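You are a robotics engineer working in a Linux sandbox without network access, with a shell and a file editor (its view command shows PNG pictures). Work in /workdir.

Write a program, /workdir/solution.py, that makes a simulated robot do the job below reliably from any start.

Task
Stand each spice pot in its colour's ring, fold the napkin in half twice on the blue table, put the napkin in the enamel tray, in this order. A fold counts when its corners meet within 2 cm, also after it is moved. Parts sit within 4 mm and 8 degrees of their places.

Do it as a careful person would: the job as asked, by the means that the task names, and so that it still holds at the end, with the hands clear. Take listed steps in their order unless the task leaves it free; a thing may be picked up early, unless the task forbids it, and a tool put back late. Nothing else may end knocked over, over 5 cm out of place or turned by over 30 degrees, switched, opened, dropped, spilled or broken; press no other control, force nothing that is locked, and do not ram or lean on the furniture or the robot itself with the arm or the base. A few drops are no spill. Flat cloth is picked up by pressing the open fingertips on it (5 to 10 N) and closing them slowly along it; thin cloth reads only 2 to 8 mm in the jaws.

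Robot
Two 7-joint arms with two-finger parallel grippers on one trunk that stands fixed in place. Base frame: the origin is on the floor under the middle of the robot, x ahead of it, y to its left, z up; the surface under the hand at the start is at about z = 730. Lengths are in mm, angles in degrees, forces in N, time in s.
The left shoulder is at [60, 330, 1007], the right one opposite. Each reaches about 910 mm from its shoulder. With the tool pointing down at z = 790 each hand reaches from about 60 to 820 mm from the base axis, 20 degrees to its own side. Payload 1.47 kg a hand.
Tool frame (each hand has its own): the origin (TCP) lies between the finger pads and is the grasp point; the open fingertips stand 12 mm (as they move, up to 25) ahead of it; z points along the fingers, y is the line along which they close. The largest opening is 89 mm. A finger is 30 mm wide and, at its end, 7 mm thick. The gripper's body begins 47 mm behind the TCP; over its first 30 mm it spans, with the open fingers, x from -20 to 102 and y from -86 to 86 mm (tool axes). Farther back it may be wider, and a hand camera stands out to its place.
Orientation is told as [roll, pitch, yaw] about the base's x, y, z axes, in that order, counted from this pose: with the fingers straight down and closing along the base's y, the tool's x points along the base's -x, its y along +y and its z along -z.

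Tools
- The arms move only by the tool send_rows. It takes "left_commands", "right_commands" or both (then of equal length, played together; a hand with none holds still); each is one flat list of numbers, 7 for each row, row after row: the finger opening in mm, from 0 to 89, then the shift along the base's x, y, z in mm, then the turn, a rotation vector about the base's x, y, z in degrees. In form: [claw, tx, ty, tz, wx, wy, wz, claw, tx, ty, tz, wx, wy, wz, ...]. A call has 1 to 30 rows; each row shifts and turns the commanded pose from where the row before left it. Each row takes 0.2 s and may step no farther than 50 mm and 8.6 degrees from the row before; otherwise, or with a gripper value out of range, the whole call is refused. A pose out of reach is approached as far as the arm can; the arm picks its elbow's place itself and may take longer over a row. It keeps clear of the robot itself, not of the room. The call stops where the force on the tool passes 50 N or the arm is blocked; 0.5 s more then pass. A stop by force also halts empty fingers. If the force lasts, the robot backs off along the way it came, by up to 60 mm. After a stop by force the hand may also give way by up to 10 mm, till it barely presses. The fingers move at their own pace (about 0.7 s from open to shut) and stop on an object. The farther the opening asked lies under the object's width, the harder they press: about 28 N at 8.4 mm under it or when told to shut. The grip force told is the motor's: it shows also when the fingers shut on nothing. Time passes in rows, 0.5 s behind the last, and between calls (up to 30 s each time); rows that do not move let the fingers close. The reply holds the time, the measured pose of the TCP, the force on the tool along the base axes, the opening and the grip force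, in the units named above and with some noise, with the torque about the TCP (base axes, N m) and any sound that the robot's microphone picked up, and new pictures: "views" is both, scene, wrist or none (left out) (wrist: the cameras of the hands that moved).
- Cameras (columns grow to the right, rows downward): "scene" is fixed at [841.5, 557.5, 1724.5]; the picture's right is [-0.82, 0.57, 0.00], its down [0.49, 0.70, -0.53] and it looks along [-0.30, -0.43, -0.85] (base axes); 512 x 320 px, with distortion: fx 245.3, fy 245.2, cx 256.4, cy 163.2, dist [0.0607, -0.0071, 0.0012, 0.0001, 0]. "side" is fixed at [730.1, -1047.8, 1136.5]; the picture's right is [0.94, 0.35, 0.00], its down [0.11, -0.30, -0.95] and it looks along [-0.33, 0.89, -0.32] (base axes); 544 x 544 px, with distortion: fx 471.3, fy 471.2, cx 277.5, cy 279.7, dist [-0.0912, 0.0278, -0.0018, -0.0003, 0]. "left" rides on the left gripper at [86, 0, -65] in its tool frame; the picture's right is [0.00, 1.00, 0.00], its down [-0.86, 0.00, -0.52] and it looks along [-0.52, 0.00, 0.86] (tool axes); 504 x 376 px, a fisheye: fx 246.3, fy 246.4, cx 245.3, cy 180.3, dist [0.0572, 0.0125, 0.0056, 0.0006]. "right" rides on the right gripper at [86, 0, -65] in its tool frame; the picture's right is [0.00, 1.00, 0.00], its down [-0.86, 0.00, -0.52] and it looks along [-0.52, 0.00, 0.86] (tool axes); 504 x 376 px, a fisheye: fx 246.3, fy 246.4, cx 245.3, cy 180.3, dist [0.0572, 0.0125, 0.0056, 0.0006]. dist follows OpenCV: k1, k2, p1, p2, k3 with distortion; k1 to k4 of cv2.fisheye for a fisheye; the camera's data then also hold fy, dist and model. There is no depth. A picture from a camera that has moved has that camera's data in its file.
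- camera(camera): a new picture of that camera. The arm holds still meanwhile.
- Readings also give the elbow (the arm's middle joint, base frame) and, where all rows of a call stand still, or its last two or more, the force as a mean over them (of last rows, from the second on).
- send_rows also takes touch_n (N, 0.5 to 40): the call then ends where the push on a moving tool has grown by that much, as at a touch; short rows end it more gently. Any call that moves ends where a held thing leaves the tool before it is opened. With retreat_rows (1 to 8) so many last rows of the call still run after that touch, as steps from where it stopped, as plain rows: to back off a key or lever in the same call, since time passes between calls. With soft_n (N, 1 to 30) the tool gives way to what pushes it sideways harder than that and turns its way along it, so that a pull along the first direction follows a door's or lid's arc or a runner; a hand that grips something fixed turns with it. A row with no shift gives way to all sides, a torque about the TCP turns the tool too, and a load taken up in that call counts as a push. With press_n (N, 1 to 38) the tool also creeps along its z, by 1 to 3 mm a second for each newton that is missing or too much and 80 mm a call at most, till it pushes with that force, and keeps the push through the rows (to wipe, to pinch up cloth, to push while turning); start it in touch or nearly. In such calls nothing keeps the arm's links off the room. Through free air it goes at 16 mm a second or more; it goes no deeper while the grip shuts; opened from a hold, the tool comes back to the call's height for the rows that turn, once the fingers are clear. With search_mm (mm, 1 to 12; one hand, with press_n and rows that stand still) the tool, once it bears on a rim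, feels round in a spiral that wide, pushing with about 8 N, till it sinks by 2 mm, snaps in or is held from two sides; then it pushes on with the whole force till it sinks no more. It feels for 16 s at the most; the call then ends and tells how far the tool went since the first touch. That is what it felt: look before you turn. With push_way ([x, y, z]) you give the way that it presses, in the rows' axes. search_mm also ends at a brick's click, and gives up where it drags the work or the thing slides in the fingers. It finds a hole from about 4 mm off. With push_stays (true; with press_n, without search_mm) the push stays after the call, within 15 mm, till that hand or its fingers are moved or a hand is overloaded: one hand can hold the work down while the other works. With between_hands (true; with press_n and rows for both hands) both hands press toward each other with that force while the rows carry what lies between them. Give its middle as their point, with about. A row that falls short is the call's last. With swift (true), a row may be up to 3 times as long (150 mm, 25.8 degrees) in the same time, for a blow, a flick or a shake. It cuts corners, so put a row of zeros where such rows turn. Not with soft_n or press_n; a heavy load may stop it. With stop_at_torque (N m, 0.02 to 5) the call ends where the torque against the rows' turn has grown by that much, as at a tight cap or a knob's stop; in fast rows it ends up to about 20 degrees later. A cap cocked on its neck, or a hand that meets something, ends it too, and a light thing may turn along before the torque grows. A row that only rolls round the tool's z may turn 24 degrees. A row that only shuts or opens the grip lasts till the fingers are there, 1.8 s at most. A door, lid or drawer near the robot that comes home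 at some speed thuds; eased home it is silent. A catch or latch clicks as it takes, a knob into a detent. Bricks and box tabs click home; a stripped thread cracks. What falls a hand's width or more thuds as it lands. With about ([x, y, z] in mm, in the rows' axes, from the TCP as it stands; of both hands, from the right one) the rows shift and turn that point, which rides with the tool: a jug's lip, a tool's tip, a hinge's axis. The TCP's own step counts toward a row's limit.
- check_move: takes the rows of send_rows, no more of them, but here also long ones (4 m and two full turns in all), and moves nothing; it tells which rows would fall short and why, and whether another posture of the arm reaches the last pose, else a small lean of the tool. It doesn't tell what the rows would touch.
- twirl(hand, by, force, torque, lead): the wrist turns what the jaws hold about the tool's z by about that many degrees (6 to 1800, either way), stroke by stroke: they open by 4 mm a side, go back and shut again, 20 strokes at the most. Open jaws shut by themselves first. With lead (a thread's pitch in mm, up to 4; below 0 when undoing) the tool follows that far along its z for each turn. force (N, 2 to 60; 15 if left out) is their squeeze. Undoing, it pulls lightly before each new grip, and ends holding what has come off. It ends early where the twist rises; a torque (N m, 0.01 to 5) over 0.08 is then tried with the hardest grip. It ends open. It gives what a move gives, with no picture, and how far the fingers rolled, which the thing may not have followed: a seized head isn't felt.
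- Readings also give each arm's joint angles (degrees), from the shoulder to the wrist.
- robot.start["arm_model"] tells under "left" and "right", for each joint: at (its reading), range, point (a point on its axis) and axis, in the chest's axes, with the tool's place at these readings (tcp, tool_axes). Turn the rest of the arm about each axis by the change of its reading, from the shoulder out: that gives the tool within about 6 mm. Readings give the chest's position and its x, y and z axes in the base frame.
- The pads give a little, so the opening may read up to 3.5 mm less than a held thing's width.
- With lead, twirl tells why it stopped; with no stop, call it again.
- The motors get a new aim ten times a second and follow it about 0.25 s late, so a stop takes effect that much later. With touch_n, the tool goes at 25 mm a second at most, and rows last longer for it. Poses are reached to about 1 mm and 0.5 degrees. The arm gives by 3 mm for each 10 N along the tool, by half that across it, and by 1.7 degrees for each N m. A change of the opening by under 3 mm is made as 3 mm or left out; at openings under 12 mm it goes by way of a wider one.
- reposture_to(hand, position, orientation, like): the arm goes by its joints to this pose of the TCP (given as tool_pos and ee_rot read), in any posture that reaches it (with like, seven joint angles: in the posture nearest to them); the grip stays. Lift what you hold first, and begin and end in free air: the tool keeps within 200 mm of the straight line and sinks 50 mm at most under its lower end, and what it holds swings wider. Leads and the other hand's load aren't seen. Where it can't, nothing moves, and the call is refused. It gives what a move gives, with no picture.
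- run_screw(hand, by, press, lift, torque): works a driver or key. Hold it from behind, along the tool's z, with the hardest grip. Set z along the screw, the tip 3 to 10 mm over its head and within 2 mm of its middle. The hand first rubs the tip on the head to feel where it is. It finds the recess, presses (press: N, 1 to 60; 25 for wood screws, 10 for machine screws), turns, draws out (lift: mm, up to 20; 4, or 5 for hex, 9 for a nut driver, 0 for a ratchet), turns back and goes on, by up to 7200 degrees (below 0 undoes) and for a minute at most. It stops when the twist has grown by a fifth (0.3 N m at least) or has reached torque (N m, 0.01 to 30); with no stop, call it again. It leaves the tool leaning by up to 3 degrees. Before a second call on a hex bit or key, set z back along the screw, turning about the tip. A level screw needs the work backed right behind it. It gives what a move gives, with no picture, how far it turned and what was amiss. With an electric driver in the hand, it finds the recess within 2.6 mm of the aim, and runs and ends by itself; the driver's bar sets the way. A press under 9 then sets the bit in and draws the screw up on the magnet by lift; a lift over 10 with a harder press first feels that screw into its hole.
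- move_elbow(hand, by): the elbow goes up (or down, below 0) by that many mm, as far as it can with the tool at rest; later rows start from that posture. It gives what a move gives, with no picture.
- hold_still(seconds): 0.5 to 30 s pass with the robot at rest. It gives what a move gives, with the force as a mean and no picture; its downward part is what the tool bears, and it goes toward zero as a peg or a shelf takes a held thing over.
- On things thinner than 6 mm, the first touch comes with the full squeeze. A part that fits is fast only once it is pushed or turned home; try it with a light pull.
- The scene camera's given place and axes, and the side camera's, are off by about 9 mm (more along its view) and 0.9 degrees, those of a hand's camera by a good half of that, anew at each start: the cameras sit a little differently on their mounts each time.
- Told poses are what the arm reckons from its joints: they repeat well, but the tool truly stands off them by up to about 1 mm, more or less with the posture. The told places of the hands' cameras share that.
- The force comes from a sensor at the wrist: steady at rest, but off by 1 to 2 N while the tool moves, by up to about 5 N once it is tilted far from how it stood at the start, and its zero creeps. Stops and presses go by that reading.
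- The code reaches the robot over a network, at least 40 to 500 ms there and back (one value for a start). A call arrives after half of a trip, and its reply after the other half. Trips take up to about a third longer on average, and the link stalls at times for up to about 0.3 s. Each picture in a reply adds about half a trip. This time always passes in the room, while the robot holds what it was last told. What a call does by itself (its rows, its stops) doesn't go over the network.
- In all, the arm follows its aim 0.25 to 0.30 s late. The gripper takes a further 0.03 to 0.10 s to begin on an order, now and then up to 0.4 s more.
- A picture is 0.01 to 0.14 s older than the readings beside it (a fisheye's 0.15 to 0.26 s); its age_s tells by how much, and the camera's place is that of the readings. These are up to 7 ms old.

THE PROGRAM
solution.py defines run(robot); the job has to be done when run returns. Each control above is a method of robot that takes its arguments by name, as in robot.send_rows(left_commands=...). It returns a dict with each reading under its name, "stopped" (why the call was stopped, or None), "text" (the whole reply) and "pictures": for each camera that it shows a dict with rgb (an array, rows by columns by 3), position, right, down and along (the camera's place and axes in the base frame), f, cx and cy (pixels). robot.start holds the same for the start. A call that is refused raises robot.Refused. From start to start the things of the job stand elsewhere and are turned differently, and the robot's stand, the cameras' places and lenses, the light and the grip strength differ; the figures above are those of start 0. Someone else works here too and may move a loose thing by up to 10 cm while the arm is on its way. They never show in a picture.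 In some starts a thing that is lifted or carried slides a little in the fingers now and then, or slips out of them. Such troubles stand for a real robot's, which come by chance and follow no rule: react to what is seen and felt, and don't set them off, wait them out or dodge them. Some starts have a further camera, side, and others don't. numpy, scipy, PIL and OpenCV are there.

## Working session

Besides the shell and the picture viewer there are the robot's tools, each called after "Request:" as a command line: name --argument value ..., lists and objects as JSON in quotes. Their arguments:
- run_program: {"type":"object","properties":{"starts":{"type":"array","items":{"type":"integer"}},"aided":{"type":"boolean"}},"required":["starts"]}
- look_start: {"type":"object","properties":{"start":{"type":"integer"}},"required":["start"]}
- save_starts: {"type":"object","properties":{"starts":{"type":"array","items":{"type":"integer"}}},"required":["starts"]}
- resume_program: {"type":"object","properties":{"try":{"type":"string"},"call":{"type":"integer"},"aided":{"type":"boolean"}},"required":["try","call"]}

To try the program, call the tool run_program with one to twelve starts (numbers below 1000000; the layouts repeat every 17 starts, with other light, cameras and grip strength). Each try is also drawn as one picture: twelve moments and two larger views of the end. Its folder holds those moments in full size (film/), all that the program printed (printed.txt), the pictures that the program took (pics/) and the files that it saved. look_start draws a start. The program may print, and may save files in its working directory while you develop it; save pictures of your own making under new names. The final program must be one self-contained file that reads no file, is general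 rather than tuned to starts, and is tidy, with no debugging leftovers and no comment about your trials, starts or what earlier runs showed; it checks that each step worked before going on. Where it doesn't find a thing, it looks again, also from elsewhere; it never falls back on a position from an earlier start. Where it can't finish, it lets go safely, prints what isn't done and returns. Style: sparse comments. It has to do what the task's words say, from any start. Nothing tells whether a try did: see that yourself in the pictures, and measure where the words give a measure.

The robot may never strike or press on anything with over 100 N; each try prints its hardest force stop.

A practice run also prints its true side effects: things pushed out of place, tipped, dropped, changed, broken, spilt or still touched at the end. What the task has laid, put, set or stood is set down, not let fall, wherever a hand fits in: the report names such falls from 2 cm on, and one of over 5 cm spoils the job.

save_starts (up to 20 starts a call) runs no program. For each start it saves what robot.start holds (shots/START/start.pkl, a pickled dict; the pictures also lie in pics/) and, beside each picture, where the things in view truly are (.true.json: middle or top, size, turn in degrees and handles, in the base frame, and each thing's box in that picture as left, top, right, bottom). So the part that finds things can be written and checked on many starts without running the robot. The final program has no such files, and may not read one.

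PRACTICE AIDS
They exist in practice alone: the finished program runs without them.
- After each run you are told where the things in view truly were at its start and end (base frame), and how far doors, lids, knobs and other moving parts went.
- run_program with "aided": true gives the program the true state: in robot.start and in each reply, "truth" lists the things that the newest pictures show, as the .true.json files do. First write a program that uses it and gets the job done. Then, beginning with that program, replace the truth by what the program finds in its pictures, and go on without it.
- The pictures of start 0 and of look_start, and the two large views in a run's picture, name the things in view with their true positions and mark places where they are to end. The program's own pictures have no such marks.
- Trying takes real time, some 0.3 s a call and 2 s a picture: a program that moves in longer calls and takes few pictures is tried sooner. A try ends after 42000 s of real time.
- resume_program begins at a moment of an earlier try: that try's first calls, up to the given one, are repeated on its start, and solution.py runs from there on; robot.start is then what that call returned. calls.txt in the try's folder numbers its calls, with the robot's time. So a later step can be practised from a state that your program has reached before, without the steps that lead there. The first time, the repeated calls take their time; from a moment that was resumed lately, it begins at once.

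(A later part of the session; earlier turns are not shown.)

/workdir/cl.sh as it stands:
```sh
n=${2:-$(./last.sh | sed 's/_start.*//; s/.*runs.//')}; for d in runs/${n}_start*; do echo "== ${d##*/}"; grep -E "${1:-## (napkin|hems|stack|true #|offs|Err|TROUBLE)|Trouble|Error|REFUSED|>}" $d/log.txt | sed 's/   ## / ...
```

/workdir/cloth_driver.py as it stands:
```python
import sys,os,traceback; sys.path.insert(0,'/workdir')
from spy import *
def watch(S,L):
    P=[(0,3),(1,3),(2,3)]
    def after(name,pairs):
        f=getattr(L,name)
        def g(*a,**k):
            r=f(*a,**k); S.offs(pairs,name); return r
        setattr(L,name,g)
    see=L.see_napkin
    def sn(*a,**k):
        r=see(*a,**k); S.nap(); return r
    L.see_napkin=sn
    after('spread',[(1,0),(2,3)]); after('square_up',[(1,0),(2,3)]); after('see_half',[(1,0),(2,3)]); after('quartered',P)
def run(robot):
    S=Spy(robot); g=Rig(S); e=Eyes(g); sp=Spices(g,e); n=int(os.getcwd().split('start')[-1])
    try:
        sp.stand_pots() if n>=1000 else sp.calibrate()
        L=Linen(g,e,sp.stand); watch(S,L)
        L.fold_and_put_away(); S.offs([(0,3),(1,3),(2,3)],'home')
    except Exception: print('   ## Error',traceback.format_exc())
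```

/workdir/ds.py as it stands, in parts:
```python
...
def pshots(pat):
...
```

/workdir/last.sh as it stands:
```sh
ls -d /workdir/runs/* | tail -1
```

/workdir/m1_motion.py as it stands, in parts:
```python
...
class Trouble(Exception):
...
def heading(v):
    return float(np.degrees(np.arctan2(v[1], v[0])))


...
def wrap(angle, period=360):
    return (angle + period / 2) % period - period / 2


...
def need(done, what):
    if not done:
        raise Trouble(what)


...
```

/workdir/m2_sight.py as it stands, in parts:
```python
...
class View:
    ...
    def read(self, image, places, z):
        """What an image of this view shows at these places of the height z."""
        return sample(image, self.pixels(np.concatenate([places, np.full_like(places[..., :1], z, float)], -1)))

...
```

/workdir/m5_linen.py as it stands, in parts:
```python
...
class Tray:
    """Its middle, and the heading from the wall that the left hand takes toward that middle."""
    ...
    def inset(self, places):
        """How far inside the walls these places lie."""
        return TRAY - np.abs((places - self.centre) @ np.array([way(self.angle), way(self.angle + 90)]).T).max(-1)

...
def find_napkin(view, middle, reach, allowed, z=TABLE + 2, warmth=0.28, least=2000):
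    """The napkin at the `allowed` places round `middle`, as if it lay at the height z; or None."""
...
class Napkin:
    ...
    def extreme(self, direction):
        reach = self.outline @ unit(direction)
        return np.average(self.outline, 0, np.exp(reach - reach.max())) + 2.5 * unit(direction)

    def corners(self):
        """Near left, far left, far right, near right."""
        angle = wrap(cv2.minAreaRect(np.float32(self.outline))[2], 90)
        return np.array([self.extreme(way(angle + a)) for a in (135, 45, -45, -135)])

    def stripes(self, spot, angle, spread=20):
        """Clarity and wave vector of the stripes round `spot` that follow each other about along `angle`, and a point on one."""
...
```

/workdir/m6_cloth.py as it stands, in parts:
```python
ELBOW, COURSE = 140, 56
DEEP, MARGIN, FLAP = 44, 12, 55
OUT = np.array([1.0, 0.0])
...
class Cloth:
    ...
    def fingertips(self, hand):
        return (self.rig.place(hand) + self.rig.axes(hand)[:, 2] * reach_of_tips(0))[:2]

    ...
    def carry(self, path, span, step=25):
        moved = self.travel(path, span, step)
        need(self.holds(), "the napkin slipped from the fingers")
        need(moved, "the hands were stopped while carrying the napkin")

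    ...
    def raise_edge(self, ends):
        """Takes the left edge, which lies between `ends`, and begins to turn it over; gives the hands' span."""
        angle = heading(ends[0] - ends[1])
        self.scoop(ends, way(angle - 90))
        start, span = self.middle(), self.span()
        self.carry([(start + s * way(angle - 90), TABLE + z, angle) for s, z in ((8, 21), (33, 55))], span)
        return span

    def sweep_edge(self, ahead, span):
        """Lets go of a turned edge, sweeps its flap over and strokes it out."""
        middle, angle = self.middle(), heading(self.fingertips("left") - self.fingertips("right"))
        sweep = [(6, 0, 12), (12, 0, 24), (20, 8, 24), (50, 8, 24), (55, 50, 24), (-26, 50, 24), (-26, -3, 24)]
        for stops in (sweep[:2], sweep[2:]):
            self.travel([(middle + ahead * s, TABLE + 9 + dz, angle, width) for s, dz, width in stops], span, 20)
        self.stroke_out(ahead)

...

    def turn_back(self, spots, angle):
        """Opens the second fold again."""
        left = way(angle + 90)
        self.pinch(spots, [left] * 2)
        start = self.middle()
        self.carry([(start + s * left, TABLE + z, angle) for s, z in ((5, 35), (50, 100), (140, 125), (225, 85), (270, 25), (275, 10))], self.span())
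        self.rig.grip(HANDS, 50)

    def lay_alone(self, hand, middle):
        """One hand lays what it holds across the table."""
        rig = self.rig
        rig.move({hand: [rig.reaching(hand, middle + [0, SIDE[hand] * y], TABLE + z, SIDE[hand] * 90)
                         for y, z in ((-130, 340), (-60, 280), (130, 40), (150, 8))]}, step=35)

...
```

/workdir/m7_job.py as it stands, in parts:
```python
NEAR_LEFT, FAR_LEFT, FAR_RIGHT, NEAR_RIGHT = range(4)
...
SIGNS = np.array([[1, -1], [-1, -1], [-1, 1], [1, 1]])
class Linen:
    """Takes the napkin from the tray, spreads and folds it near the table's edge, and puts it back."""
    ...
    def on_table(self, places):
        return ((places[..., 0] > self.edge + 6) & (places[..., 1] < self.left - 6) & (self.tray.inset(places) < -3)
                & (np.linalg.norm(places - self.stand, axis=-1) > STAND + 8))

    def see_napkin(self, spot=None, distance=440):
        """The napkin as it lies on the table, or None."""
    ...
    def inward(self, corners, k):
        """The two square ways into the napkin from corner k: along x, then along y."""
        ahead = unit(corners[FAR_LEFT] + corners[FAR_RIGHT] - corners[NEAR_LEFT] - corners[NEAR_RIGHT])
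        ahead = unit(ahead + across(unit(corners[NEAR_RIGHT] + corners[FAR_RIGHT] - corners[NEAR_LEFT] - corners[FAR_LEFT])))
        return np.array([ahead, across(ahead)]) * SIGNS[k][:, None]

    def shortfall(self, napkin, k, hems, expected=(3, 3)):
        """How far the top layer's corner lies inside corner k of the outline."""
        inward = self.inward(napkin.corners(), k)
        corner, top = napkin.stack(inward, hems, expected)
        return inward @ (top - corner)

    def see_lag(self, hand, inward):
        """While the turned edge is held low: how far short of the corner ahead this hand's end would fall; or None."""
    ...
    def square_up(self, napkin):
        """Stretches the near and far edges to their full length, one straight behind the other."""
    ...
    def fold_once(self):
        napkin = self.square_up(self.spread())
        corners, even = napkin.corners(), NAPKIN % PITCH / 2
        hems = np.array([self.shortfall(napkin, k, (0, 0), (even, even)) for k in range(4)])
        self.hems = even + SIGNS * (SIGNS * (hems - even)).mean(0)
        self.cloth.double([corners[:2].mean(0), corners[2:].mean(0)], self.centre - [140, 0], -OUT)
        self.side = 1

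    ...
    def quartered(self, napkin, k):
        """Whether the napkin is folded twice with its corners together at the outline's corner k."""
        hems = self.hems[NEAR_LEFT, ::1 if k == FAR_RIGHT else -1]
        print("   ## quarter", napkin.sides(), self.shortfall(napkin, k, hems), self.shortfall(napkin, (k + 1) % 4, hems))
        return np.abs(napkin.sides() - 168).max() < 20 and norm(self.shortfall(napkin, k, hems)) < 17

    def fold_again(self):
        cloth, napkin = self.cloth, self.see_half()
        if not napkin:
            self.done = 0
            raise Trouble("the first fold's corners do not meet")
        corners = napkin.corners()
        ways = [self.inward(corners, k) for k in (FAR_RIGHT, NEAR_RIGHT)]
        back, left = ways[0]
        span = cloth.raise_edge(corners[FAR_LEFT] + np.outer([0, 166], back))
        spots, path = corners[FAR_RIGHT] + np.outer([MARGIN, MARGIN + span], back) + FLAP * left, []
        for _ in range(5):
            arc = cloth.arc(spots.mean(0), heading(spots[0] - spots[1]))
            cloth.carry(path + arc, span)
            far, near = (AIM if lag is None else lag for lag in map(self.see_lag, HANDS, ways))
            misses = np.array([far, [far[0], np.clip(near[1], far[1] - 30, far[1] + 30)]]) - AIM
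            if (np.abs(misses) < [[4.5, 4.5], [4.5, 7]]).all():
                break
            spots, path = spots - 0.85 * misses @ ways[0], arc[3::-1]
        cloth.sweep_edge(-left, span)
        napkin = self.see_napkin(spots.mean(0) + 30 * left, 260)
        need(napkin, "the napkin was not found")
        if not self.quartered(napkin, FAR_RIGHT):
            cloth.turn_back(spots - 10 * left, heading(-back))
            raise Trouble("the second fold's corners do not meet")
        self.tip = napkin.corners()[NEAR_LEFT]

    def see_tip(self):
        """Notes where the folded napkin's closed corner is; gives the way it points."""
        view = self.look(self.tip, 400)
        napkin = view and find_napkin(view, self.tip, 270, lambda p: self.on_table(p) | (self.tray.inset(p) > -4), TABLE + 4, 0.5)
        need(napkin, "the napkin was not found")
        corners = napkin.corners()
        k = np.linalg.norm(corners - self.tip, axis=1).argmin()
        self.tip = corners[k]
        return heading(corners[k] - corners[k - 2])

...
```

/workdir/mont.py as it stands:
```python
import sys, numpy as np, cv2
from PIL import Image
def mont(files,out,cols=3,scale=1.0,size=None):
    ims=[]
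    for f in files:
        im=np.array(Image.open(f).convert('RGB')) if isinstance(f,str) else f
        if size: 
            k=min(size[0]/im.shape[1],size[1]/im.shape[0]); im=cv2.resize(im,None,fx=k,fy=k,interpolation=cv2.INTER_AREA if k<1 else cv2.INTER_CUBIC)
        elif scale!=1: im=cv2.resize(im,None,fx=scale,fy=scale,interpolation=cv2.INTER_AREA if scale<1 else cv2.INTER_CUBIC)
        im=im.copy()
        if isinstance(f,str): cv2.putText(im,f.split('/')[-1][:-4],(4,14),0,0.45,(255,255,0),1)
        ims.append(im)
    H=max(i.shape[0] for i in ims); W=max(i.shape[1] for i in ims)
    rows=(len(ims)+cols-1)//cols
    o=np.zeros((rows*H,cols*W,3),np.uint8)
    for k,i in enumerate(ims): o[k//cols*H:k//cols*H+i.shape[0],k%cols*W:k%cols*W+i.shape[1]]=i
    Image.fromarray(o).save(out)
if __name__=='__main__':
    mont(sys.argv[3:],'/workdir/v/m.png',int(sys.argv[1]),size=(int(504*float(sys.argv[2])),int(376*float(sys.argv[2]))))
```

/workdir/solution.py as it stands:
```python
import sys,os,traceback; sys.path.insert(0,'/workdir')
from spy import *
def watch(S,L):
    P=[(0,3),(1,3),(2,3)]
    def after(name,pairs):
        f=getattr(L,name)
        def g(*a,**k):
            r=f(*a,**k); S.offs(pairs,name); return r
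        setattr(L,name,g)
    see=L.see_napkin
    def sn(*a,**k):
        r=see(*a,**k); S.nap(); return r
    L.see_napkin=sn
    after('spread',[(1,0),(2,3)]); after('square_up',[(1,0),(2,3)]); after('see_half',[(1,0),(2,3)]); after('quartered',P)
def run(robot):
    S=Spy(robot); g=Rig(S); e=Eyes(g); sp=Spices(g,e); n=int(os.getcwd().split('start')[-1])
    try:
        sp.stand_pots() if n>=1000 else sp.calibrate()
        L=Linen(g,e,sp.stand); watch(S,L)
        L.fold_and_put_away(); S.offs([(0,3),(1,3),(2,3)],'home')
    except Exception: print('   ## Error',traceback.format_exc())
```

```bash
cd /workdir && ./cl.sh "## (offs|lag|half|quarter|Err|TROUBLE)" 111; ./cl.sh "## (offs|lag|half|quarter|Err|TROUBLE)" 112; diff m7_v3.bak m7_job.py | head -120
```

```text
== 111_start11
offs spread #103 [[314,2,0],[330,12,0]] max 466
offs square_up #117 [[319,4,0],[335,3,0]] max 470
offs fold_once #146 [[12,-4,-3],[2,-3,0]] max 339
lag [14.4 43.7] [11.1 0.7]
lag [ 4.1 42.8] [0.9 1.3]
offs fold_again #174 [[11,4,2],[12,-1,0],[2,-5,1]] max 13
offs put_in #203 [[13,-9,3],[3,-6,1],[-4,1,0]] max 20
offs home #215 [[12,7,3],[6,0,0],[-3,-3,0]] max 18
== 111_start2
offs spread #111 [[328,-22,0],[331,1,11]] max 473
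offs square_up #125 [[332,-10,0],[336,-1,3]] max 479
offs fold_once #154 [[6,-17,1],[6,-1,4]] max 343
lag [ 4.7 57.1] [-0.2 18.7]
lag [ 2.6 42.8] [-5.1 3.6]
offs fold_again #182 [[9,-2,2],[7,-6,1],[4,-3,1]] max 9
offs put_in #211 [[9,-2,3],[-1,-2,2],[-1,-1,1]] max 10
offs home #223 [[4,7,3],[1,-2,2],[-1,-1,1]] max 10
== 111_start4
offs spread #117 [[329,-13,0],[326,1,9]] max 471
offs square_up #131 [[332,-5,0],[331,-1,4]] max 476
offs fold_once #160 [[6,-14,1],[1,-5,4]] max 346
lag [ 8.4 56.5] [-4. 6.2]
offs fold_again #186 [[21,48,0],[10,21,11],[0,-7,4]] max 59
offs put_in #215 [[45,0,2],[24,7,12],[-8,2,6]] max 53
offs home #227 [[7,42,2],[-3,25,12],[-3,-8,7]] max 51
== 111_start5
Error Traceback (most recent call last):
== 111_start6
Error Traceback (most recent call last):
== 111_start8
offs spread #96 [[329,-16,0],[327,-2,12]] max 471
offs square_up #110 [[332,-9,0],[332,-3,6]] max 476
offs fold_once #139 [[6,-15,0],[3,-4,6]] max 346
lag [-1.8 52.3] [-7.3 4.9]
lag [-1. 52.4] [-4.2 2.9]
offs fold_again #167 [[9,1,3],[4,-7,5],[1,-6,4]] max 11
offs put_in #196 [[8,-8,2],[-7,-3,6],[-6,1,4]] max 17
offs home #208 [[8,6,2],[1,-7,7],[-3,-6,5]] max 17
== 112_start1003
TROUBLE the white pot could not be picked up
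TROUBLE the white pot could not be picked up
offs spread #345 [[333,-14,0],[323,8,12]] max 467
offs square_up #359 [[333,-4,0],[333,6,8]] max 477
half [162.1 349.4 168.1 353.2] [array([-3.9,14.9]),array([ 2.2,-1.4])]
offs see_half #380 [[7,-17,0],[4,-1,10]] max 343
lag left [ 3.9 42.1] [-16.6 3.8] 10
lag right [ 4. 56.9] [ 3.4 28. ] 40
lag left [23.3 36.6] [ 17.7 -11.2] -18
lag left [ 8.6 45.5] [-9.8 -9.3] -6
lag right [ 4.1 43. ] [ 8.7 43.1] 32
lag left [22.5 45.2] [ 24.7 -52.6] -33
lag left [ 9.1 90.8] [ 15.7 -10.5] 1
lag right [17.7 56.5] [ 7.6 61.3] 77
quarter [174.7 163.1 182.7 164.2] [11.5 12.8] [-12.8 -4.7]
offs quartered #415 [[-55,98,4],[10,9,3],[-2,-3,10]] max 114
TROUBLE a pinch caught no cloth
half [171.6 167.5 173.3 153.2] [array([16.7,21.5]),array([-4.8,17.1])]
offs see_half #432 [[44,-79,1],[-3,-4,8]] max 94
TROUBLE the first fold's corners do not meet
TROUBLE the napkin slipped from the fingers
offs spread #524 [[-6,-338,-3],[-15,-333,0]] max 472
offs square_up #524 [[-6,-338,-3],[-15,-333,0]] max 472
half [158.4 345.9 166.5 350.9] [array([-6.7,12. ]),array([1.6,2.3])]
offs see_half #545 [[-1,-341,0],[-3,-334,0]] max 348
lag left [ 2.7 53.2] [-10.6 25.2] 39
lag right [ 6.7 39.2] [-16.7 15.8] 25
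quarter [182.3 167. 171.7 167.1] [-6.5 15.5] [-0.7 6. ]
offs quartered #571 [[3,18,3],[-9,15,-2],[-3,4,-1]] max 18
quarter [157.1 178.4 163.6 157.6] [20.2 -7.2] [-10.8 -4.4]
offs quartered #599 [[21,2,5],[15,3,-1],[-1,-2,-1]] max 23
Error Traceback (most recent call last):
== 112_start1010
offs spread #252 [[330,-12,0],[326,9,13]] max 468
offs square_up #266 [[335,-6,0],[329,1,6]] max 476
half [163. 344.3 168.6 350.3] [array([-1.3,15.6]),array([ 1.5,-0.6])]
offs see_half #287 [[6,-15,-1],[1,-1,5]] max 342
lag left [ 2. 50.8] [-8.5 7.8] 0
lag right [20.3 55.7] [26.4 21.9] 17
lag left [13.7 40.2] [ 3.4 -4.3] -9
lag right [11.7 45. ] [15.7 8.9] 13
lag left [16.8 42.3] [ 8.1 -3.6] -10
lag right [ 7.4 46.8] [10. 12.] 21
lag left [14.8 45. ] [10.5 -1.7] -11
lag right [10. 44.9] [ 9.7 51.2] 37
lag left [13.4 41.4] [ 14.9 -51.8] -34
quarter [180.2 166.6 181.7 162.3] [-1.6 -0.3] [-4.6 2.1]
offs quartered #322 [[14,-2,1],[15,-3,0],[-1,-2,1]] max 16
quarter [150.5 160. 165.6 177.2] [ 9.5 -0.3] [10.6 -6. ]
offs quartered #350 [[5,-15,0],[-6,-9,0],[-3,2,1]] max 19
offs home #362 [[15,4,1],[8,-6,1],[-4,-1,2]] max 20
== 112_start1012
offs spread #257 [[317,-12,0],[330,5,6]] max 463
offs square_up #271 [[322,-5,0],[333,1,4]] max 469
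half [177.7 337. 163.5 347.5] [array([-16.9, 8.5]),array([-0.7, 8.2])]
offs see_half #292 [[-24,6,6],[3,13,6]] max 343
lag left [ 8.1 42.7] [12.8 -9.9] -15
lag right [10.8 59. ] [21.6 20. ] 17
lag left [ 3.1 50.7] [ 2.9 -11.3] -27
lag right [20.4 40.9] [27.2 3.7] 6
lag left [ 4.4 60.7] [10. -9.2] -25
lag right [21. 40.3] [25.7 3.9] 11
lag left [ 4.4 69.6] [-16.9 -47. ] -27
lag right [27.7 38.7] [38.4 44.7] 28
lag left [24.1 87.9] [18.9 -8.1] -25
lag right [ 9.1 67.6] [19.3 73.9] 83
quarter [178. 167.6 167.5 173.3] [ 7. -4.2] [ -1.8 -10.3]
offs quartered #327 [[-10,32,15],[-26,19,5],[-4,10,5]] max 37
quarter [169.8 169.1 179.9 160.4] [-2.1 -1.4] [-1.4 -8.1]
offs quartered #355 [[37,4,10],[27,34,3],[16,5,7]] max 44
offs home #367 [[12,36,12],[-17,41,3],[3,17,8]] max 44
== 112_start1013
TROUBLE a pinch caught no cloth
offs spread #282 [[318,-4,0],[331,4,0]] max 466
offs square_up #282 [[318,-4,0],[331,4,0]] max 466
half [162.1 344. 166.6 349. ] [array([-4.1,14. ]),array([ 2.2,-2.3])]
offs see_half #303 [[6,-12,-5],[0,-5,1]] max 342
lag left [ 9.6 54.4] [ 12.7 -20.9] -20
lag right [16.2 55. ] [28.2 -4.1] -3
lag left [ 1.6 71.8] [ 8. -4.9] -14
lag right [25.4 59.7] [-2.2 -0.8] -3
lag left [-1.2 74.3] [ 5.5 -1.4] -15
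lag right [28.4 59.7] [39.2 -0.5] -1
quarter [177. 151.3 190.7 163.8] [-5. 9.7] [16.4 -5.6]
offs quartered #332 [[28,23,0],[27,3,0],[-3,-9,0]] max 45
TROUBLE the second fold's corners do not meet
half [164. 257.3 161.8 264.2] [array([9. ,8.6]),array([ 0.4,-2.6])]
offs see_half #352 [[0,1,-1],[-2,-8,0]] max 183
TROUBLE the first fold's corners do not meet
offs spread #466 [[329,-6,0],[329,-7,0]] max 470
offs square_up #494 [[337,4,0],[337,-2,0]] max 478
half [160.5 345.1 166.2 351.2] [array([-7.8,13.4]),array([ 4.9,-3. ])]
offs see_half #515 [[9,-13,1],[8,-11,0]] max 345
lag left [11.7 48.6] [-14.9 5.6] 11
lag right [ 0.5 52.3] [4.2 1. ] 13
lag left [27.9 40.3] [ 0.8 -3.2] -4
lag right [-12.7 48.6] [-5. 23.] 13
lag left [34.9 38.6] [ 10.5 -12.4] -23
lag right [-9.8 37.2] [-37.6 -4.8] 10
lag left [26.7 49.1] [ 0. -2.7] -13
lag right [-2.8 43.2] [3.9 2.3] 17
quarter [178.9 162.2 168.8 154. ] [5.8 0.5] [-11.1 1.4]
offs quartered #548 [[-4,-12,7],[1,-8,1],[4,-11,0]] max 14
quarter [137.4 157.6 167.7 162.7] [2.7 2.8] [ -5.1 -15.4]
offs quartered #576 [[-11,-1,6],[-11,2,1],[-12,-4,0]] max 13
Error Traceback (most recent call last):
1a2
> AIM = np.array([4, 0])
10a12
>         self.done, self.side = 0, -1
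122c124
<         spots = [tray.centre + [min(u - 10, 77), SIDE[h] * np.clip(SIDE[h] * v - 14, 66, 92)] @ axes for h, (u, v) in zip(HANDS, corners)]
---
>         spots = [tray.centre + [min(u - 31, 77), SIDE[h] * np.clip(SIDE[h] * v - 14, 66, 92)] @ axes for h, (u, v) in zip(HANDS, corners)]
128a131
>         self.side = -1
142,143c145,146
<     def lay_again(self, napkin, side):
<         """Lifts the napkin by one edge and lays it out; gives the side on which that edge then lies."""
---
>     def lay_again(self, napkin):
>         """Lifts the napkin by one edge and lays it out."""
145c148
<         *corners, inward = self.best_edge(napkin, side)
---
>         *corners, inward = self.best_edge(napkin, self.side)
153c156
<         return side
---
>         self.side = -side
157d159
<         side = -1
162d163
<                 side = -1
168c169
<                 side = -self.lay_again(napkin, side)
---
>                 self.lay_again(napkin)
177,204c178,190
<     def see_stack(self, spot, inward, hems, expected, tray=None):
<         """From close above: the corner of the lower layers, and how far short of it the top layer's lies."""
<         spot = spot + 25 * inward.sum(0)
<         view = self.look(spot, 220)
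<         if tray:
<             napkin = view and find_napkin(view, spot, 110, lambda places: tray.inset(places) > 4, TRAY_FLOOR + 4, 0.5)
<         else:
<             napkin = view and find_napkin(view, spot, 110, self.on_table, TABLE + 3)
<         need(napkin, "the napkin's corner is not where it was")
<         corner, top, clarity = napkin.stack(inward, hems, expected)
<         print("   ## stack", corner, top, inward @ (top - corner), round(clarity, 2))
<         return corner, inward @ (top - corner)
< 
<     def align(self, spot, inward, hems, layers, expected=(8, 3), tray=None):
<         """Slides the top layer's corner onto those below; gives their place and how far short it stays."""
<         for attempt in range(4):
<             spot, short = self.see_stack(spot, inward, hems, expected, tray)
<             if short.max() < 60 or attempt == 3:
<                 return spot, short
<             self.cloth.jog(spot, inward, short, (TRAY_FLOOR if tray else TABLE) + 1, layers)
<             expected = np.maximum(short, 0) / 2
< 
<     def see_lag(self, inward, hems):
<         """While the left hand holds the turned edge low: the corner ahead of it, and how far short of that the edge's own would fall."""
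<         view, tip = self.eyes.view("left"), self.cloth.fingertips("left")
<         below = find_napkin(view, tip - 45 * inward[1], 60, lambda p: self.on_table(p) & ((tip - p) @ inward[1] > 10), least=500)
<         above = find_napkin(view, tip + 35 * inward[1], 70, lambda p: abs((p - tip) @ inward[1] - 35) < 25, TABLE + 7, least=500)
<         need(below and above, "the napkin does not lie as it should for its fold")
---
>     def shortfall(self, napkin, k, hems, expected=(3, 3)):
>         """How far the top layer's corner lies inside corner k of the outline."""
>         inward = self.inward(napkin.corners(), k)
>         corner, top = napkin.stack(inward, hems, expected)
>         return inward @ (top - corner)
> 
>     def see_lag(self, hand, inward):
>         """While the turned edge is held low: how far short of the corner ahead this hand's end would fall; or None."""
>         view, tip = self.eyes.view(hand), self.cloth.fingertips(hand)
>         below = find_napkin(view, tip - 55 * inward[1], 70, lambda p: self.on_table(p) & ((tip - p) @ inward[1] > 10), least=300)
>         above = find_napkin(view, tip + [-30, 110] @ inward, 110, lambda p: self.on_table(p) & ((p - tip) @ inward[1] > 10), TABLE + 7)
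>         if not (below and above):
>             return None
206,209c192,210
<         stripes = [above.stripes(tip + [8, 30] @ inward, heading(d), 10)[2] for d in inward]
<         short = wrap(((stripes - corner) * inward).sum(1) - hems, PITCH)
<         print("   ## lag", corner, inward @ (tip - corner), short)
<         return corner, short
---
>         stripes = [above.stripes(tip + [8, 25] @ inward, heading(d), 10)[2] for d in inward]
>         by_crease = [inward[0] @ (tip - corner) - 8, 2 * ((above.outline - corner) @ inward[1]).max() - NAPKIN - 17]
>         short = by_crease + wrap(((stripes - corner) * inward).sum(1) - self.hems[NEAR_LEFT] - by_crease, PITCH)
>         print("   ## lag", hand, inward @ (tip - corner), short, round(by_crease[1]))
>         return short
> 
>     def square_up(self, napkin):
>         """Stretches the near and far edges to their full length, one straight behind the other."""
>         for ends, sign in (([NEAR_LEFT, NEAR_RIGHT], 1), ([FAR_LEFT, FAR_RIGHT], -1)):
>             corners = napkin.corners()
>             ahead, along = self.inward(corners, NEAR_RIGHT)
>             places = corners @ along
>             shifts = (places.max() + places.min()) / 2 + np.array([1, -1]) * (NAPKIN / 2 + 1) - places[ends]
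>             print("   ## shifts", shifts)
>             if np.abs(shifts).max() > 8:
>                 self.cloth.stretch(corners[ends], sign * ahead, np.outer(shifts, along))
>                 napkin = self.see_napkin()
>                 need(napkin and napkin.flat(), "the napkin does not lie flat")
>         return napkin
211c212,213
<     def fold_once(self, napkin):
---
>     def fold_once(self):
>         napkin = self.square_up(self.spread())
213c215
<         hems = np.array([inward @ (top - corner) for k in range(4) for inward in [self.inward(corners, k)] for corner, top, _ in [napkin.stack(inward)]])
---
>         hems = np.array([self.shortfall(napkin, k, (0, 0), (even, even)) for k in range(4)])
215d216
<         print("   ## hems", hems.round(1).tolist(), self.hems[0])
216a218,220
>         self.side = 1
> 
>     def see_half(self):
217a222,237
>         need(napkin, "the napkin was not found")
>         misses = [norm(self.shortfall(napkin, k, self.hems[k], (3, 8))) for k in (FAR_LEFT, FAR_RIGHT)]
>         print("   ## half", napkin.sides(), [self.shortfall(napkin, k, self.hems[k], (3, 8)) for k in (FAR_LEFT, FAR_RIGHT)])
>         return napkin if np.abs(napkin.sides() - [168, 338] * 2).max() < 20 and max(misses) < 22 else None
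```

```bash
cd /workdir && cat pk.py; grep -n -E "camera|## lag" runs/112_start1010/log.txt | tail -32 | cut -c1-100
```

```text
# pk.py cols run:n[,n] ...
import sys,glob,pickle,cv2
from mont import mont
ims=[]
for a in sys.argv[2:]:
    r,ns=a.split(':'); ns=[int(n) for n in ns.split(',')]
    for f in sorted(glob.glob(f'runs/{r}/shot*.pkl')):
        s=pickle.load(open(f,'rb'))
        if s['n'] in ns:
            for h,p in s['pics'].items():
                im=p['rgb'][20:350,70:420].copy(); cv2.putText(im,f"{r} #{s['n']}",(5,15),0,0.5,(255,255,0),1); ims.append(im)
mont(ims,'v/w.png',int(sys.argv[1]))
279:218 camera {'camera': 'left'}
291:228 camera {'camera': 'left'}
295:230 camera {'camera': 'left'}
320:252 camera {'camera': 'left'}
339:266 camera {'camera': 'left'}
363:287 camera {'camera': 'left'}
377:297 camera {'camera': 'left'}
378:   ## lag left [ 2.  50.8] [-8.5  7.8] 0
379:298 camera {'camera': 'right'}
380:   ## lag right [20.3 55.7] [26.4 21.9] 17
382:300 camera {'camera': 'left'}
383:   ## lag left [13.7 40.2] [ 3.4 -4.3] -9
384:301 camera {'camera': 'right'}
385:   ## lag right [11.7 45. ] [15.7  8.9] 13
387:303 camera {'camera': 'left'}
388:   ## lag left [16.8 42.3] [ 8.1 -3.6] -10
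389:304 camera {'camera': 'right'}
390:   ## lag right [ 7.4 46.8] [10. 12.] 21
392:306 camera {'camera': 'left'}
393:   ## lag left [14.8 45. ] [10.5 -1.7] -11
394:307 camera {'camera': 'right'}
395:   ## lag right [10.  44.9] [ 9.7 51.2] 37
397:309 camera {'camera': 'left'}
398:   ## lag left [13.4 41.4] [ 14.9 -51.8] -34
399:310 camera {'camera': 'right'}
411:322 camera {'camera': 'left'}
417:324 camera {'camera': 'left'}
429:334 camera {'camera': 'left'}
433:336 camera {'camera': 'left'}
447:350 camera {'camera': 'left'}
451:352 camera {'camera': 'left'}
463:362 camera {'camera': 'left'}
```

```bash
cd /workdir && python pk.py 4 112_start1010:287,297,298,300,301,309,310,322
```

```text
(no output)
```

View /workdir/v/w.png

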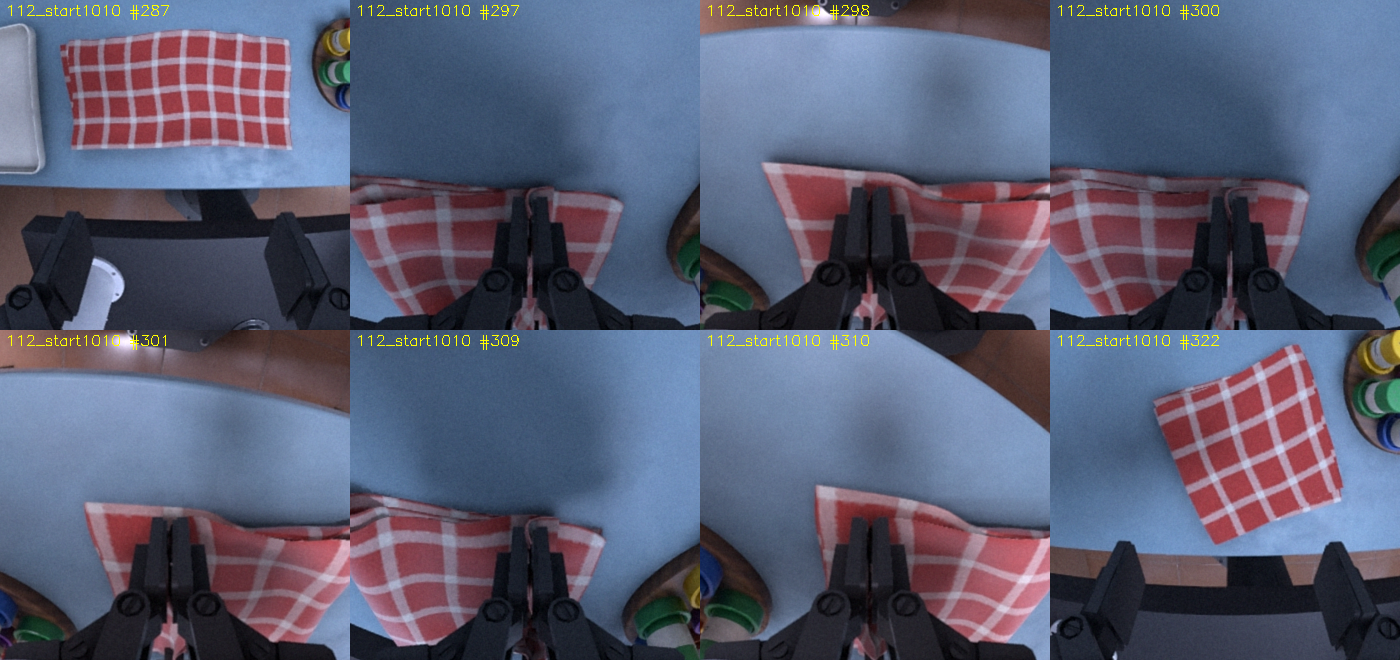

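```bash
cd /workdir && for r in 111_start11 111_start2 111_start4 111_start8 112_start1003 112_start1010 112_start1012 112_start1013; do echo $r; grep -B6 -m1 "## lag" runs/$r/log.txt | grep -oE "^[0-9]+ |gap[0-9.]+ g[0-9]+|## lag.*" | tr '\n' ' '; echo; done; cat jog.bak | head -40
```

```text
111_start11
152  gap56.3 g3 gap56.3 g2 153  gap2.5 g22 gap7.3 g6 154  gap2.5 g22 gap5.9 g4 155  gap2.5 g22 gap5.9 g4 156  gap2.5 g22 gap5.9 g3 157  ## lag [14.4 43.7] [11.1  0.7] 
111_start2
160  gap56.0 g2 gap56.0 g2 161  gap2.0 g21 gap6.8 g16 162  gap2.0 g22 gap6.8 g16 163  gap2.0 g21 gap6.8 g17 164  gap2.0 g21 gap6.8 g16 165  ## lag [ 4.7 57.1] [-0.2 18.7] 
111_start4
166  gap55.7 g2 gap56.0 g3 167  gap2.0 g25 gap5.3 g4 168  gap1.7 g26 gap4.8 g4 169  gap1.7 g25 gap1.1 g26 170  gap1.7 g25 gap1.1 g26 171  ## lag [ 8.4 56.5] [-4.   6.2] 
111_start8
145  gap55.5 g3 gap56.4 g2 146  gap8.1 g28 gap2.1 g27 147  gap2.7 g12 gap2.1 g28 148  gap2.7 g12 gap2.1 g27 149  gap2.7 g12 gap2.1 g28 150  ## lag [-1.8 52.3] [-7.3  4.9] 
112_start1003
385  gap55.4 g2 gap56.1 g2 386  gap5.3 g4 gap4.0 g10 387  gap1.7 g28 gap3.3 g28 388  gap1.7 g28 gap3.3 g28 389  gap1.7 g28 gap3.3 g28 390  ## lag left [ 3.9 42.1] [-16.6   3.8] 10 
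112_start1010
292  gap56.4 g2 gap55.6 g1 293  gap2.0 g18 gap2.0 g21 294  gap2.0 g19 gap2.0 g21 295  gap2.0 g19 gap2.0 g21 296  gap2.0 g19 gap2.0 g21 297  ## lag left [ 2.  50.8] [-8.5  7.8] 0 
112_start1012
297  gap55.5 g2 gap56.4 g3 298  gap2.8 g8 gap5.9 g6 299  gap2.5 g7 gap5.6 g5 300  gap2.5 g7 gap5.6 g4 301  gap2.5 g7 gap5.6 g4 302  ## lag left [ 8.1 42.7] [12.8 -9.9] -15 
112_start1013
308  gap56.0 g4 gap55.7 g2 309  gap2.9 g7 gap3.2 g28 310  gap2.4 g6 gap3.2 g28 311  gap2.4 g6 gap3.2 g28 312  gap2.4 g6 gap3.2 g28 313  ## lag left [ 9.6 54.4] [ 12.7 -20.9] -20 
    def jog(self, corner, inward, short, floor, layers):
        """One left finger pins the lower layers at their edge; the other slides the top layer, which lies `short`, up to it."""
        rig, k = self.rig, np.argmax(short)
        skew = np.clip(np.arctan2(short[1 - k], short[k]), -0.5, 0.5)
        closing, stroke = np.cos(skew) * inward[k] + np.sin(skew) * inward[1 - k], short[k] / np.cos(skew) + 3
        fence = corner + (2 - 15 * abs(np.sin(skew))) * inward[k] + (18 - min(skew, 0) * 25) * inward[1 - k]
        widths = 17 + 20 * abs(np.sin(skew)) + np.linspace(stroke, 0, int(stroke // 3.2) + 1)
        out, angle = rig.bearing("left", fence), heading(across(closing) * np.sign(across(closing) @ inward[1 - k]))
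        angle += 180 * (abs(wrap(angle - out)) > 155)
        step = 0.6 * layers
        poses = [tips(fence + closing * w / 2, floor + step / 2, angle, w, np.degrees(np.arcsin(step / (w + 7))), heading(closing))
                 for w in widths]
        place, axes, opening = poses[0]
        need(rig.swing("left", place + 90 * UP, axes) and rig.move({"left": [(place + z * UP, axes, opening) for z in (40, 5)]}), ASTRAY)
        rig.rows({"left": [[opening, *STILL]] * 5}, press_n=8)
        rig.rows({"left": [row(a, b) for a, b in zip(poses, poses[1:])] + [[widths[-1], *STILL]] * 4}, press_n=8)
        rig.rows({"left": [[widths[-1], 0, 0, dz, 0, 0, 0] for dz in (10, 30, 40, 40)]})
```

```bash
cd /workdir && for r in 111_start4 111_start8 112_start1013 112_start1012; do grep -B1 "## lag" runs/$r/log.txt | grep -oE "^[0-9]+" | tr '\n' ' '; echo; done; grep camera runs/111_start4/log.txt | tail -12 | cut -d' ' -f1 | tr '\n' ' '
```

```text
171 
150 152 
313 314 316 317 319 320 525 526 528 529 531 532 534 535 
302 303 305 306 308 309 311 312 314 315 
152 155 160 171 183 186 189 199 201 215 217 227 
```

```bash
cd /workdir && python pk.py 4 111_start4:160,171,183,186 112_start1013:303,319,320,332 112_start1012:292,302,327,355
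```

```text
(no output)
```

View /workdir/v/w.png

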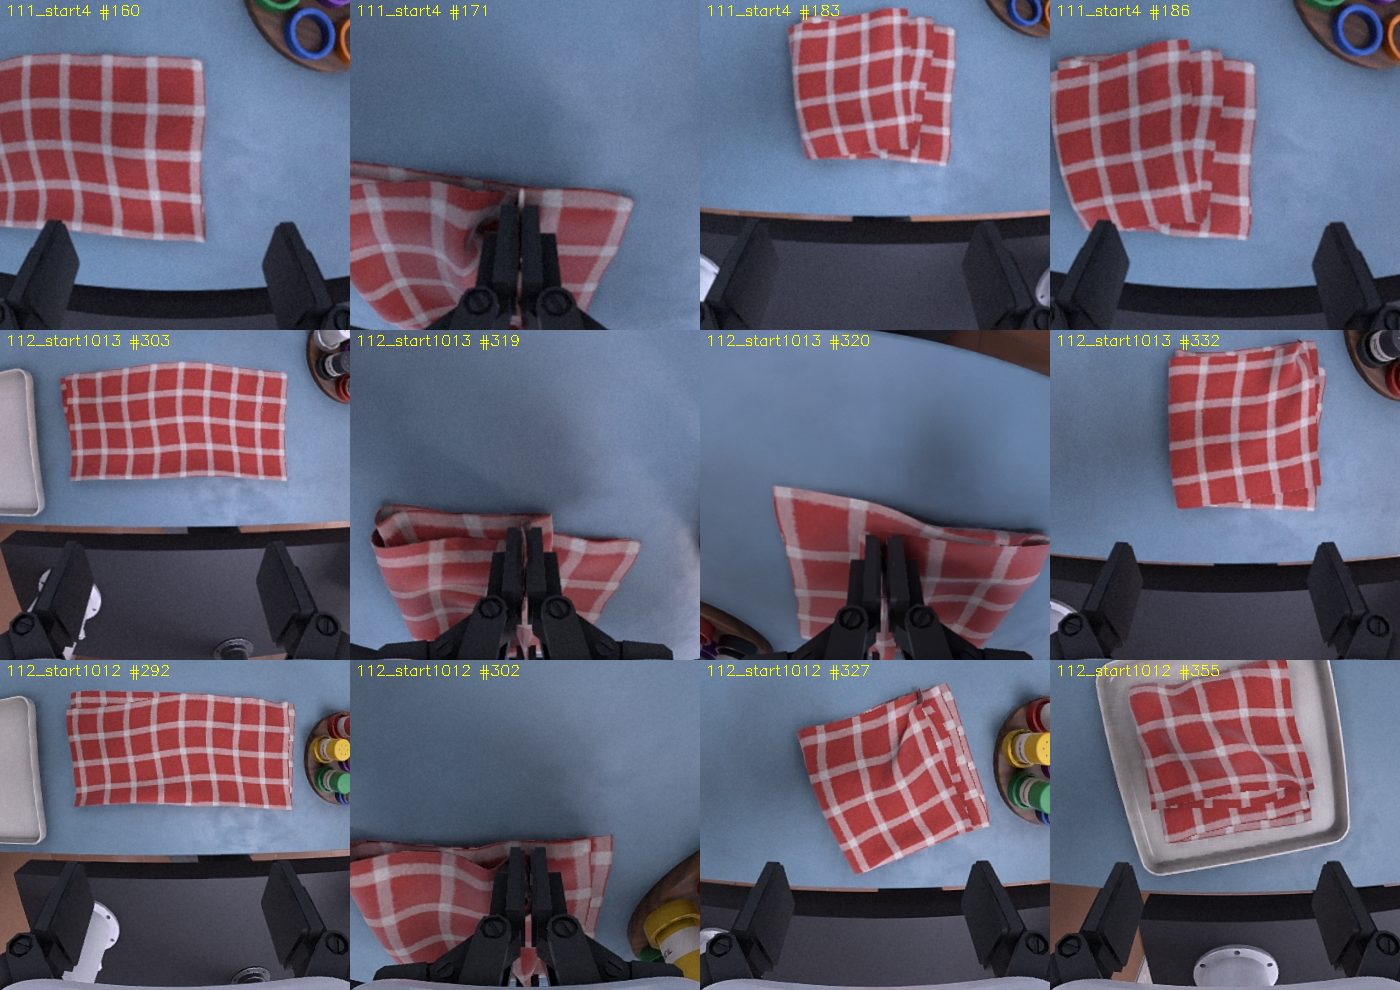

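```bash
cd /workdir && cat > t22.py <<'E'
from ds import *
import sys
for r in sorted(sum([glob.glob(p) for p in sys.argv[1:]],[])):
    try: t=open(r+'/log.txt').read()
    except: continue
    ms=[(int(m[1]),m[2],m[3]) for m in re.finditer(r'## offs square_up #(\d+) ([^\n]*) max(?:(?!## offs).)*## offs (?:see_half|fold_once) #\d+ ([^\n]*) max',t,re.S)]
    if not ms: continue
    S={n:(mk,T) for name,n,h,mk,gap,tcp,T in pshots(r)}
    for n,a,b in ms:
        mk,T=S[n]; v=mk(); tr=Tray(T['linen tray']['top'][:2],T['linen tray']['yaw']); c=np.array(T['napkin']['centre'][:2])
        nap=find_napkin(v,c,300,lambda p:(tr.inset(p)<-3)&(np.abs(p-c).max(-1)<200))
        L=Linen.__new__(Linen); C=nap.corners(); even=10
        hems=np.array([L.shortfall(nap,k,(0,0),(even,even)) for k in range(4)]); H=even+SIGNS*(SIGNS*(hems-even)).mean(0)
        out=[]
        for k,e in((0,C[:2].mean(0)),(3,C[2:].mean(0))):
            w=L.inward(C,k); p=nap.stripes(e+14*w[1],heading(w[0]))[2]
            out.append(wrap((p-e)@w[0]+170-H[k,0],40))
        print(r[5:],a,'->',b,'hems',H[0],'d',np.array(out))
E
python t22.py 'runs/10[5-9]*' 'runs/11*' 2>&1 | tail -40
```

```text
111_start11 [[319, 4, 0], [335, 3, 0]] -> [[12, -4, -3], [2, -3, 0]] hems [13.6 13.4] d [-6.9  0.3]
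111_start2 [[332, -10, 0], [336, -1, 3]] -> [[6, -17, 1], [6, -1, 4]] hems [13.9 14.7] d [-1.7  0.4]
111_start4 [[332, -5, 0], [331, -1, 4]] -> [[6, -14, 1], [1, -5, 4]] hems [14.2 14. ] d [-3.6  0.9]
111_start8 [[332, -9, 0], [332, -3, 6]] -> [[6, -15, 0], [3, -4, 6]] hems [15.3 15. ] d [-3.6  0.6]
112_start1003 [[333, -4, 0], [333, 6, 8]] -> [[7, -17, 0], [4, -1, 10]] hems [12.9 14.2] d [-0.9  3.4]
112_start1003 [[-6, -338, -3], [-15, -333, 0]] -> [[-1, -341, 0], [-3, -334, 0]] hems [13.5 14.9] d [-0.   2.9]
112_start1010 [[335, -6, 0], [329, 1, 6]] -> [[6, -15, -1], [1, -1, 5]] hems [14.9 14.4] d [-2.3 -1.3]
112_start1012 [[322, -5, 0], [333, 1, 4]] -> [[-24, 6, 6], [3, 13, 6]] hems [12.5 14.7] d [-7.   2.2]
112_start1013 [[318, -4, 0], [331, 4, 0]] -> [[6, -12, -5], [0, -5, 1]] hems [13.6 13.8] d [-5.5  1.9]
112_start1013 [[337, 4, 0], [337, -2, 0]] -> [[9, -13, 1], [8, -11, 0]] hems [15.2 13.2] d [-3.   0.2]
```

```bash
cd /workdir && cp m6_cloth.py m6_v4.bak && cp m7_job.py m7_v4.bak && python - <<'E'
import re
s=open('m7_job.py').read()
a=s.index('    def see_lag('); b=s.index('    def square_up(')
s=s[:a]+'''    def see_lag(self, inward):
        """While the turned edge is held low: how far short of the corner ahead the left hand's corner would fall."""
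        view, tip = self.eyes.view("left"), self.cloth.fingertips("left")
        below = find_napkin(view, tip - 50 * inward[1], 65, lambda p: self.on_table(p) & ((tip - p) @ inward[1] > 10), least=300)
        above = find_napkin(view, tip + 35 * inward[1], 70, lambda p: abs((p - tip) @ inward[1] - 35) < 25, TABLE + 7, least=500)
        if not (below and above):
            return np.zeros(2)
        corner = below.extreme(-inward.sum(0))
        short = inward @ (tip - corner) - [MARGIN - 2, DEEP - 4]
        clarity, _, stripe = above.stripes(tip + [8, 30] @ inward, heading(inward[1]), 10)
        short[1] += wrap(inward[1] @ (stripe - corner) - self.hems[NEAR_LEFT, 1] - short[1], PITCH)
        print("   ## lag", corner, inward @ (tip - corner), short, round(clarity, 2))
        return short

'''+s[b:]
a=s.index('        ways = [self.inward(corners, k) for k in (FAR_RIGHT, NEAR_RIGHT)]'); b=s.index('    def see_tip(')
s=s[:a]+'''        back, left = inward = self.inward(corners, FAR_RIGHT)
        span = cloth.raise_edge(corners[FAR_LEFT] + np.outer([0, 166], back))
        landing, path = corners[FAR_RIGHT] + [MARGIN + 5 + span / 2, FLAP] @ inward, []
        for _ in range(4):
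            arc = cloth.arc(landing, heading(-back))
            cloth.carry(path + arc, span)
            short = self.see_lag(inward)
            if np.abs(short).max() < 4:
                break
            landing, path = landing - np.clip(0.85 * short, -25, 25) @ inward, arc[3::-1]
        cloth.sweep_edge(-left, span)
        napkin = self.see_napkin(landing + 30 * left, 260)
        need(napkin, "the napkin was not found")
        if not self.quartered(napkin, FAR_RIGHT):
            self.done = 0
            raise Trouble("the second fold's corners do not meet")
        self.tip = napkin.corners()[NEAR_LEFT]

'''+s[b:]
s=s.replace('AIM = np.array([4, 0])\n','')
s=s.replace('self.hems = even + SIGNS * (SIGNS * (hems - even)).mean(0)','self.hems = even + STRIPE / 2 * SIGNS * np.sign((SIGNS * (hems - even)).sum(0))')
s=s.replace('(3, 8)','(8, 10)')
open('m7_job.py','w').write(s)
s=open('m6_cloth.py').read()
a=s.index('    def turn_back('); b=s.index('    def lay_alone(')
s=s[:a]+s[b:]
s=s.replace('DEEP, MARGIN, FLAP = 44, 12, 55','DEEP, MARGIN, FLAP = 44, 12, 47')
open('m6_cloth.py','w').write(s)
s=open('cloth_driver.py').read()
s=s.replace("after('quartered',P)","after('quartered',P)\n    q=L.quartered; L.quartered=lambda *a:q(*a) or True")
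open('cloth_driver.py','w').write(s)
E
cp cloth_driver.py solution.py; python -c "import spy"
```

```text
(no output)
```

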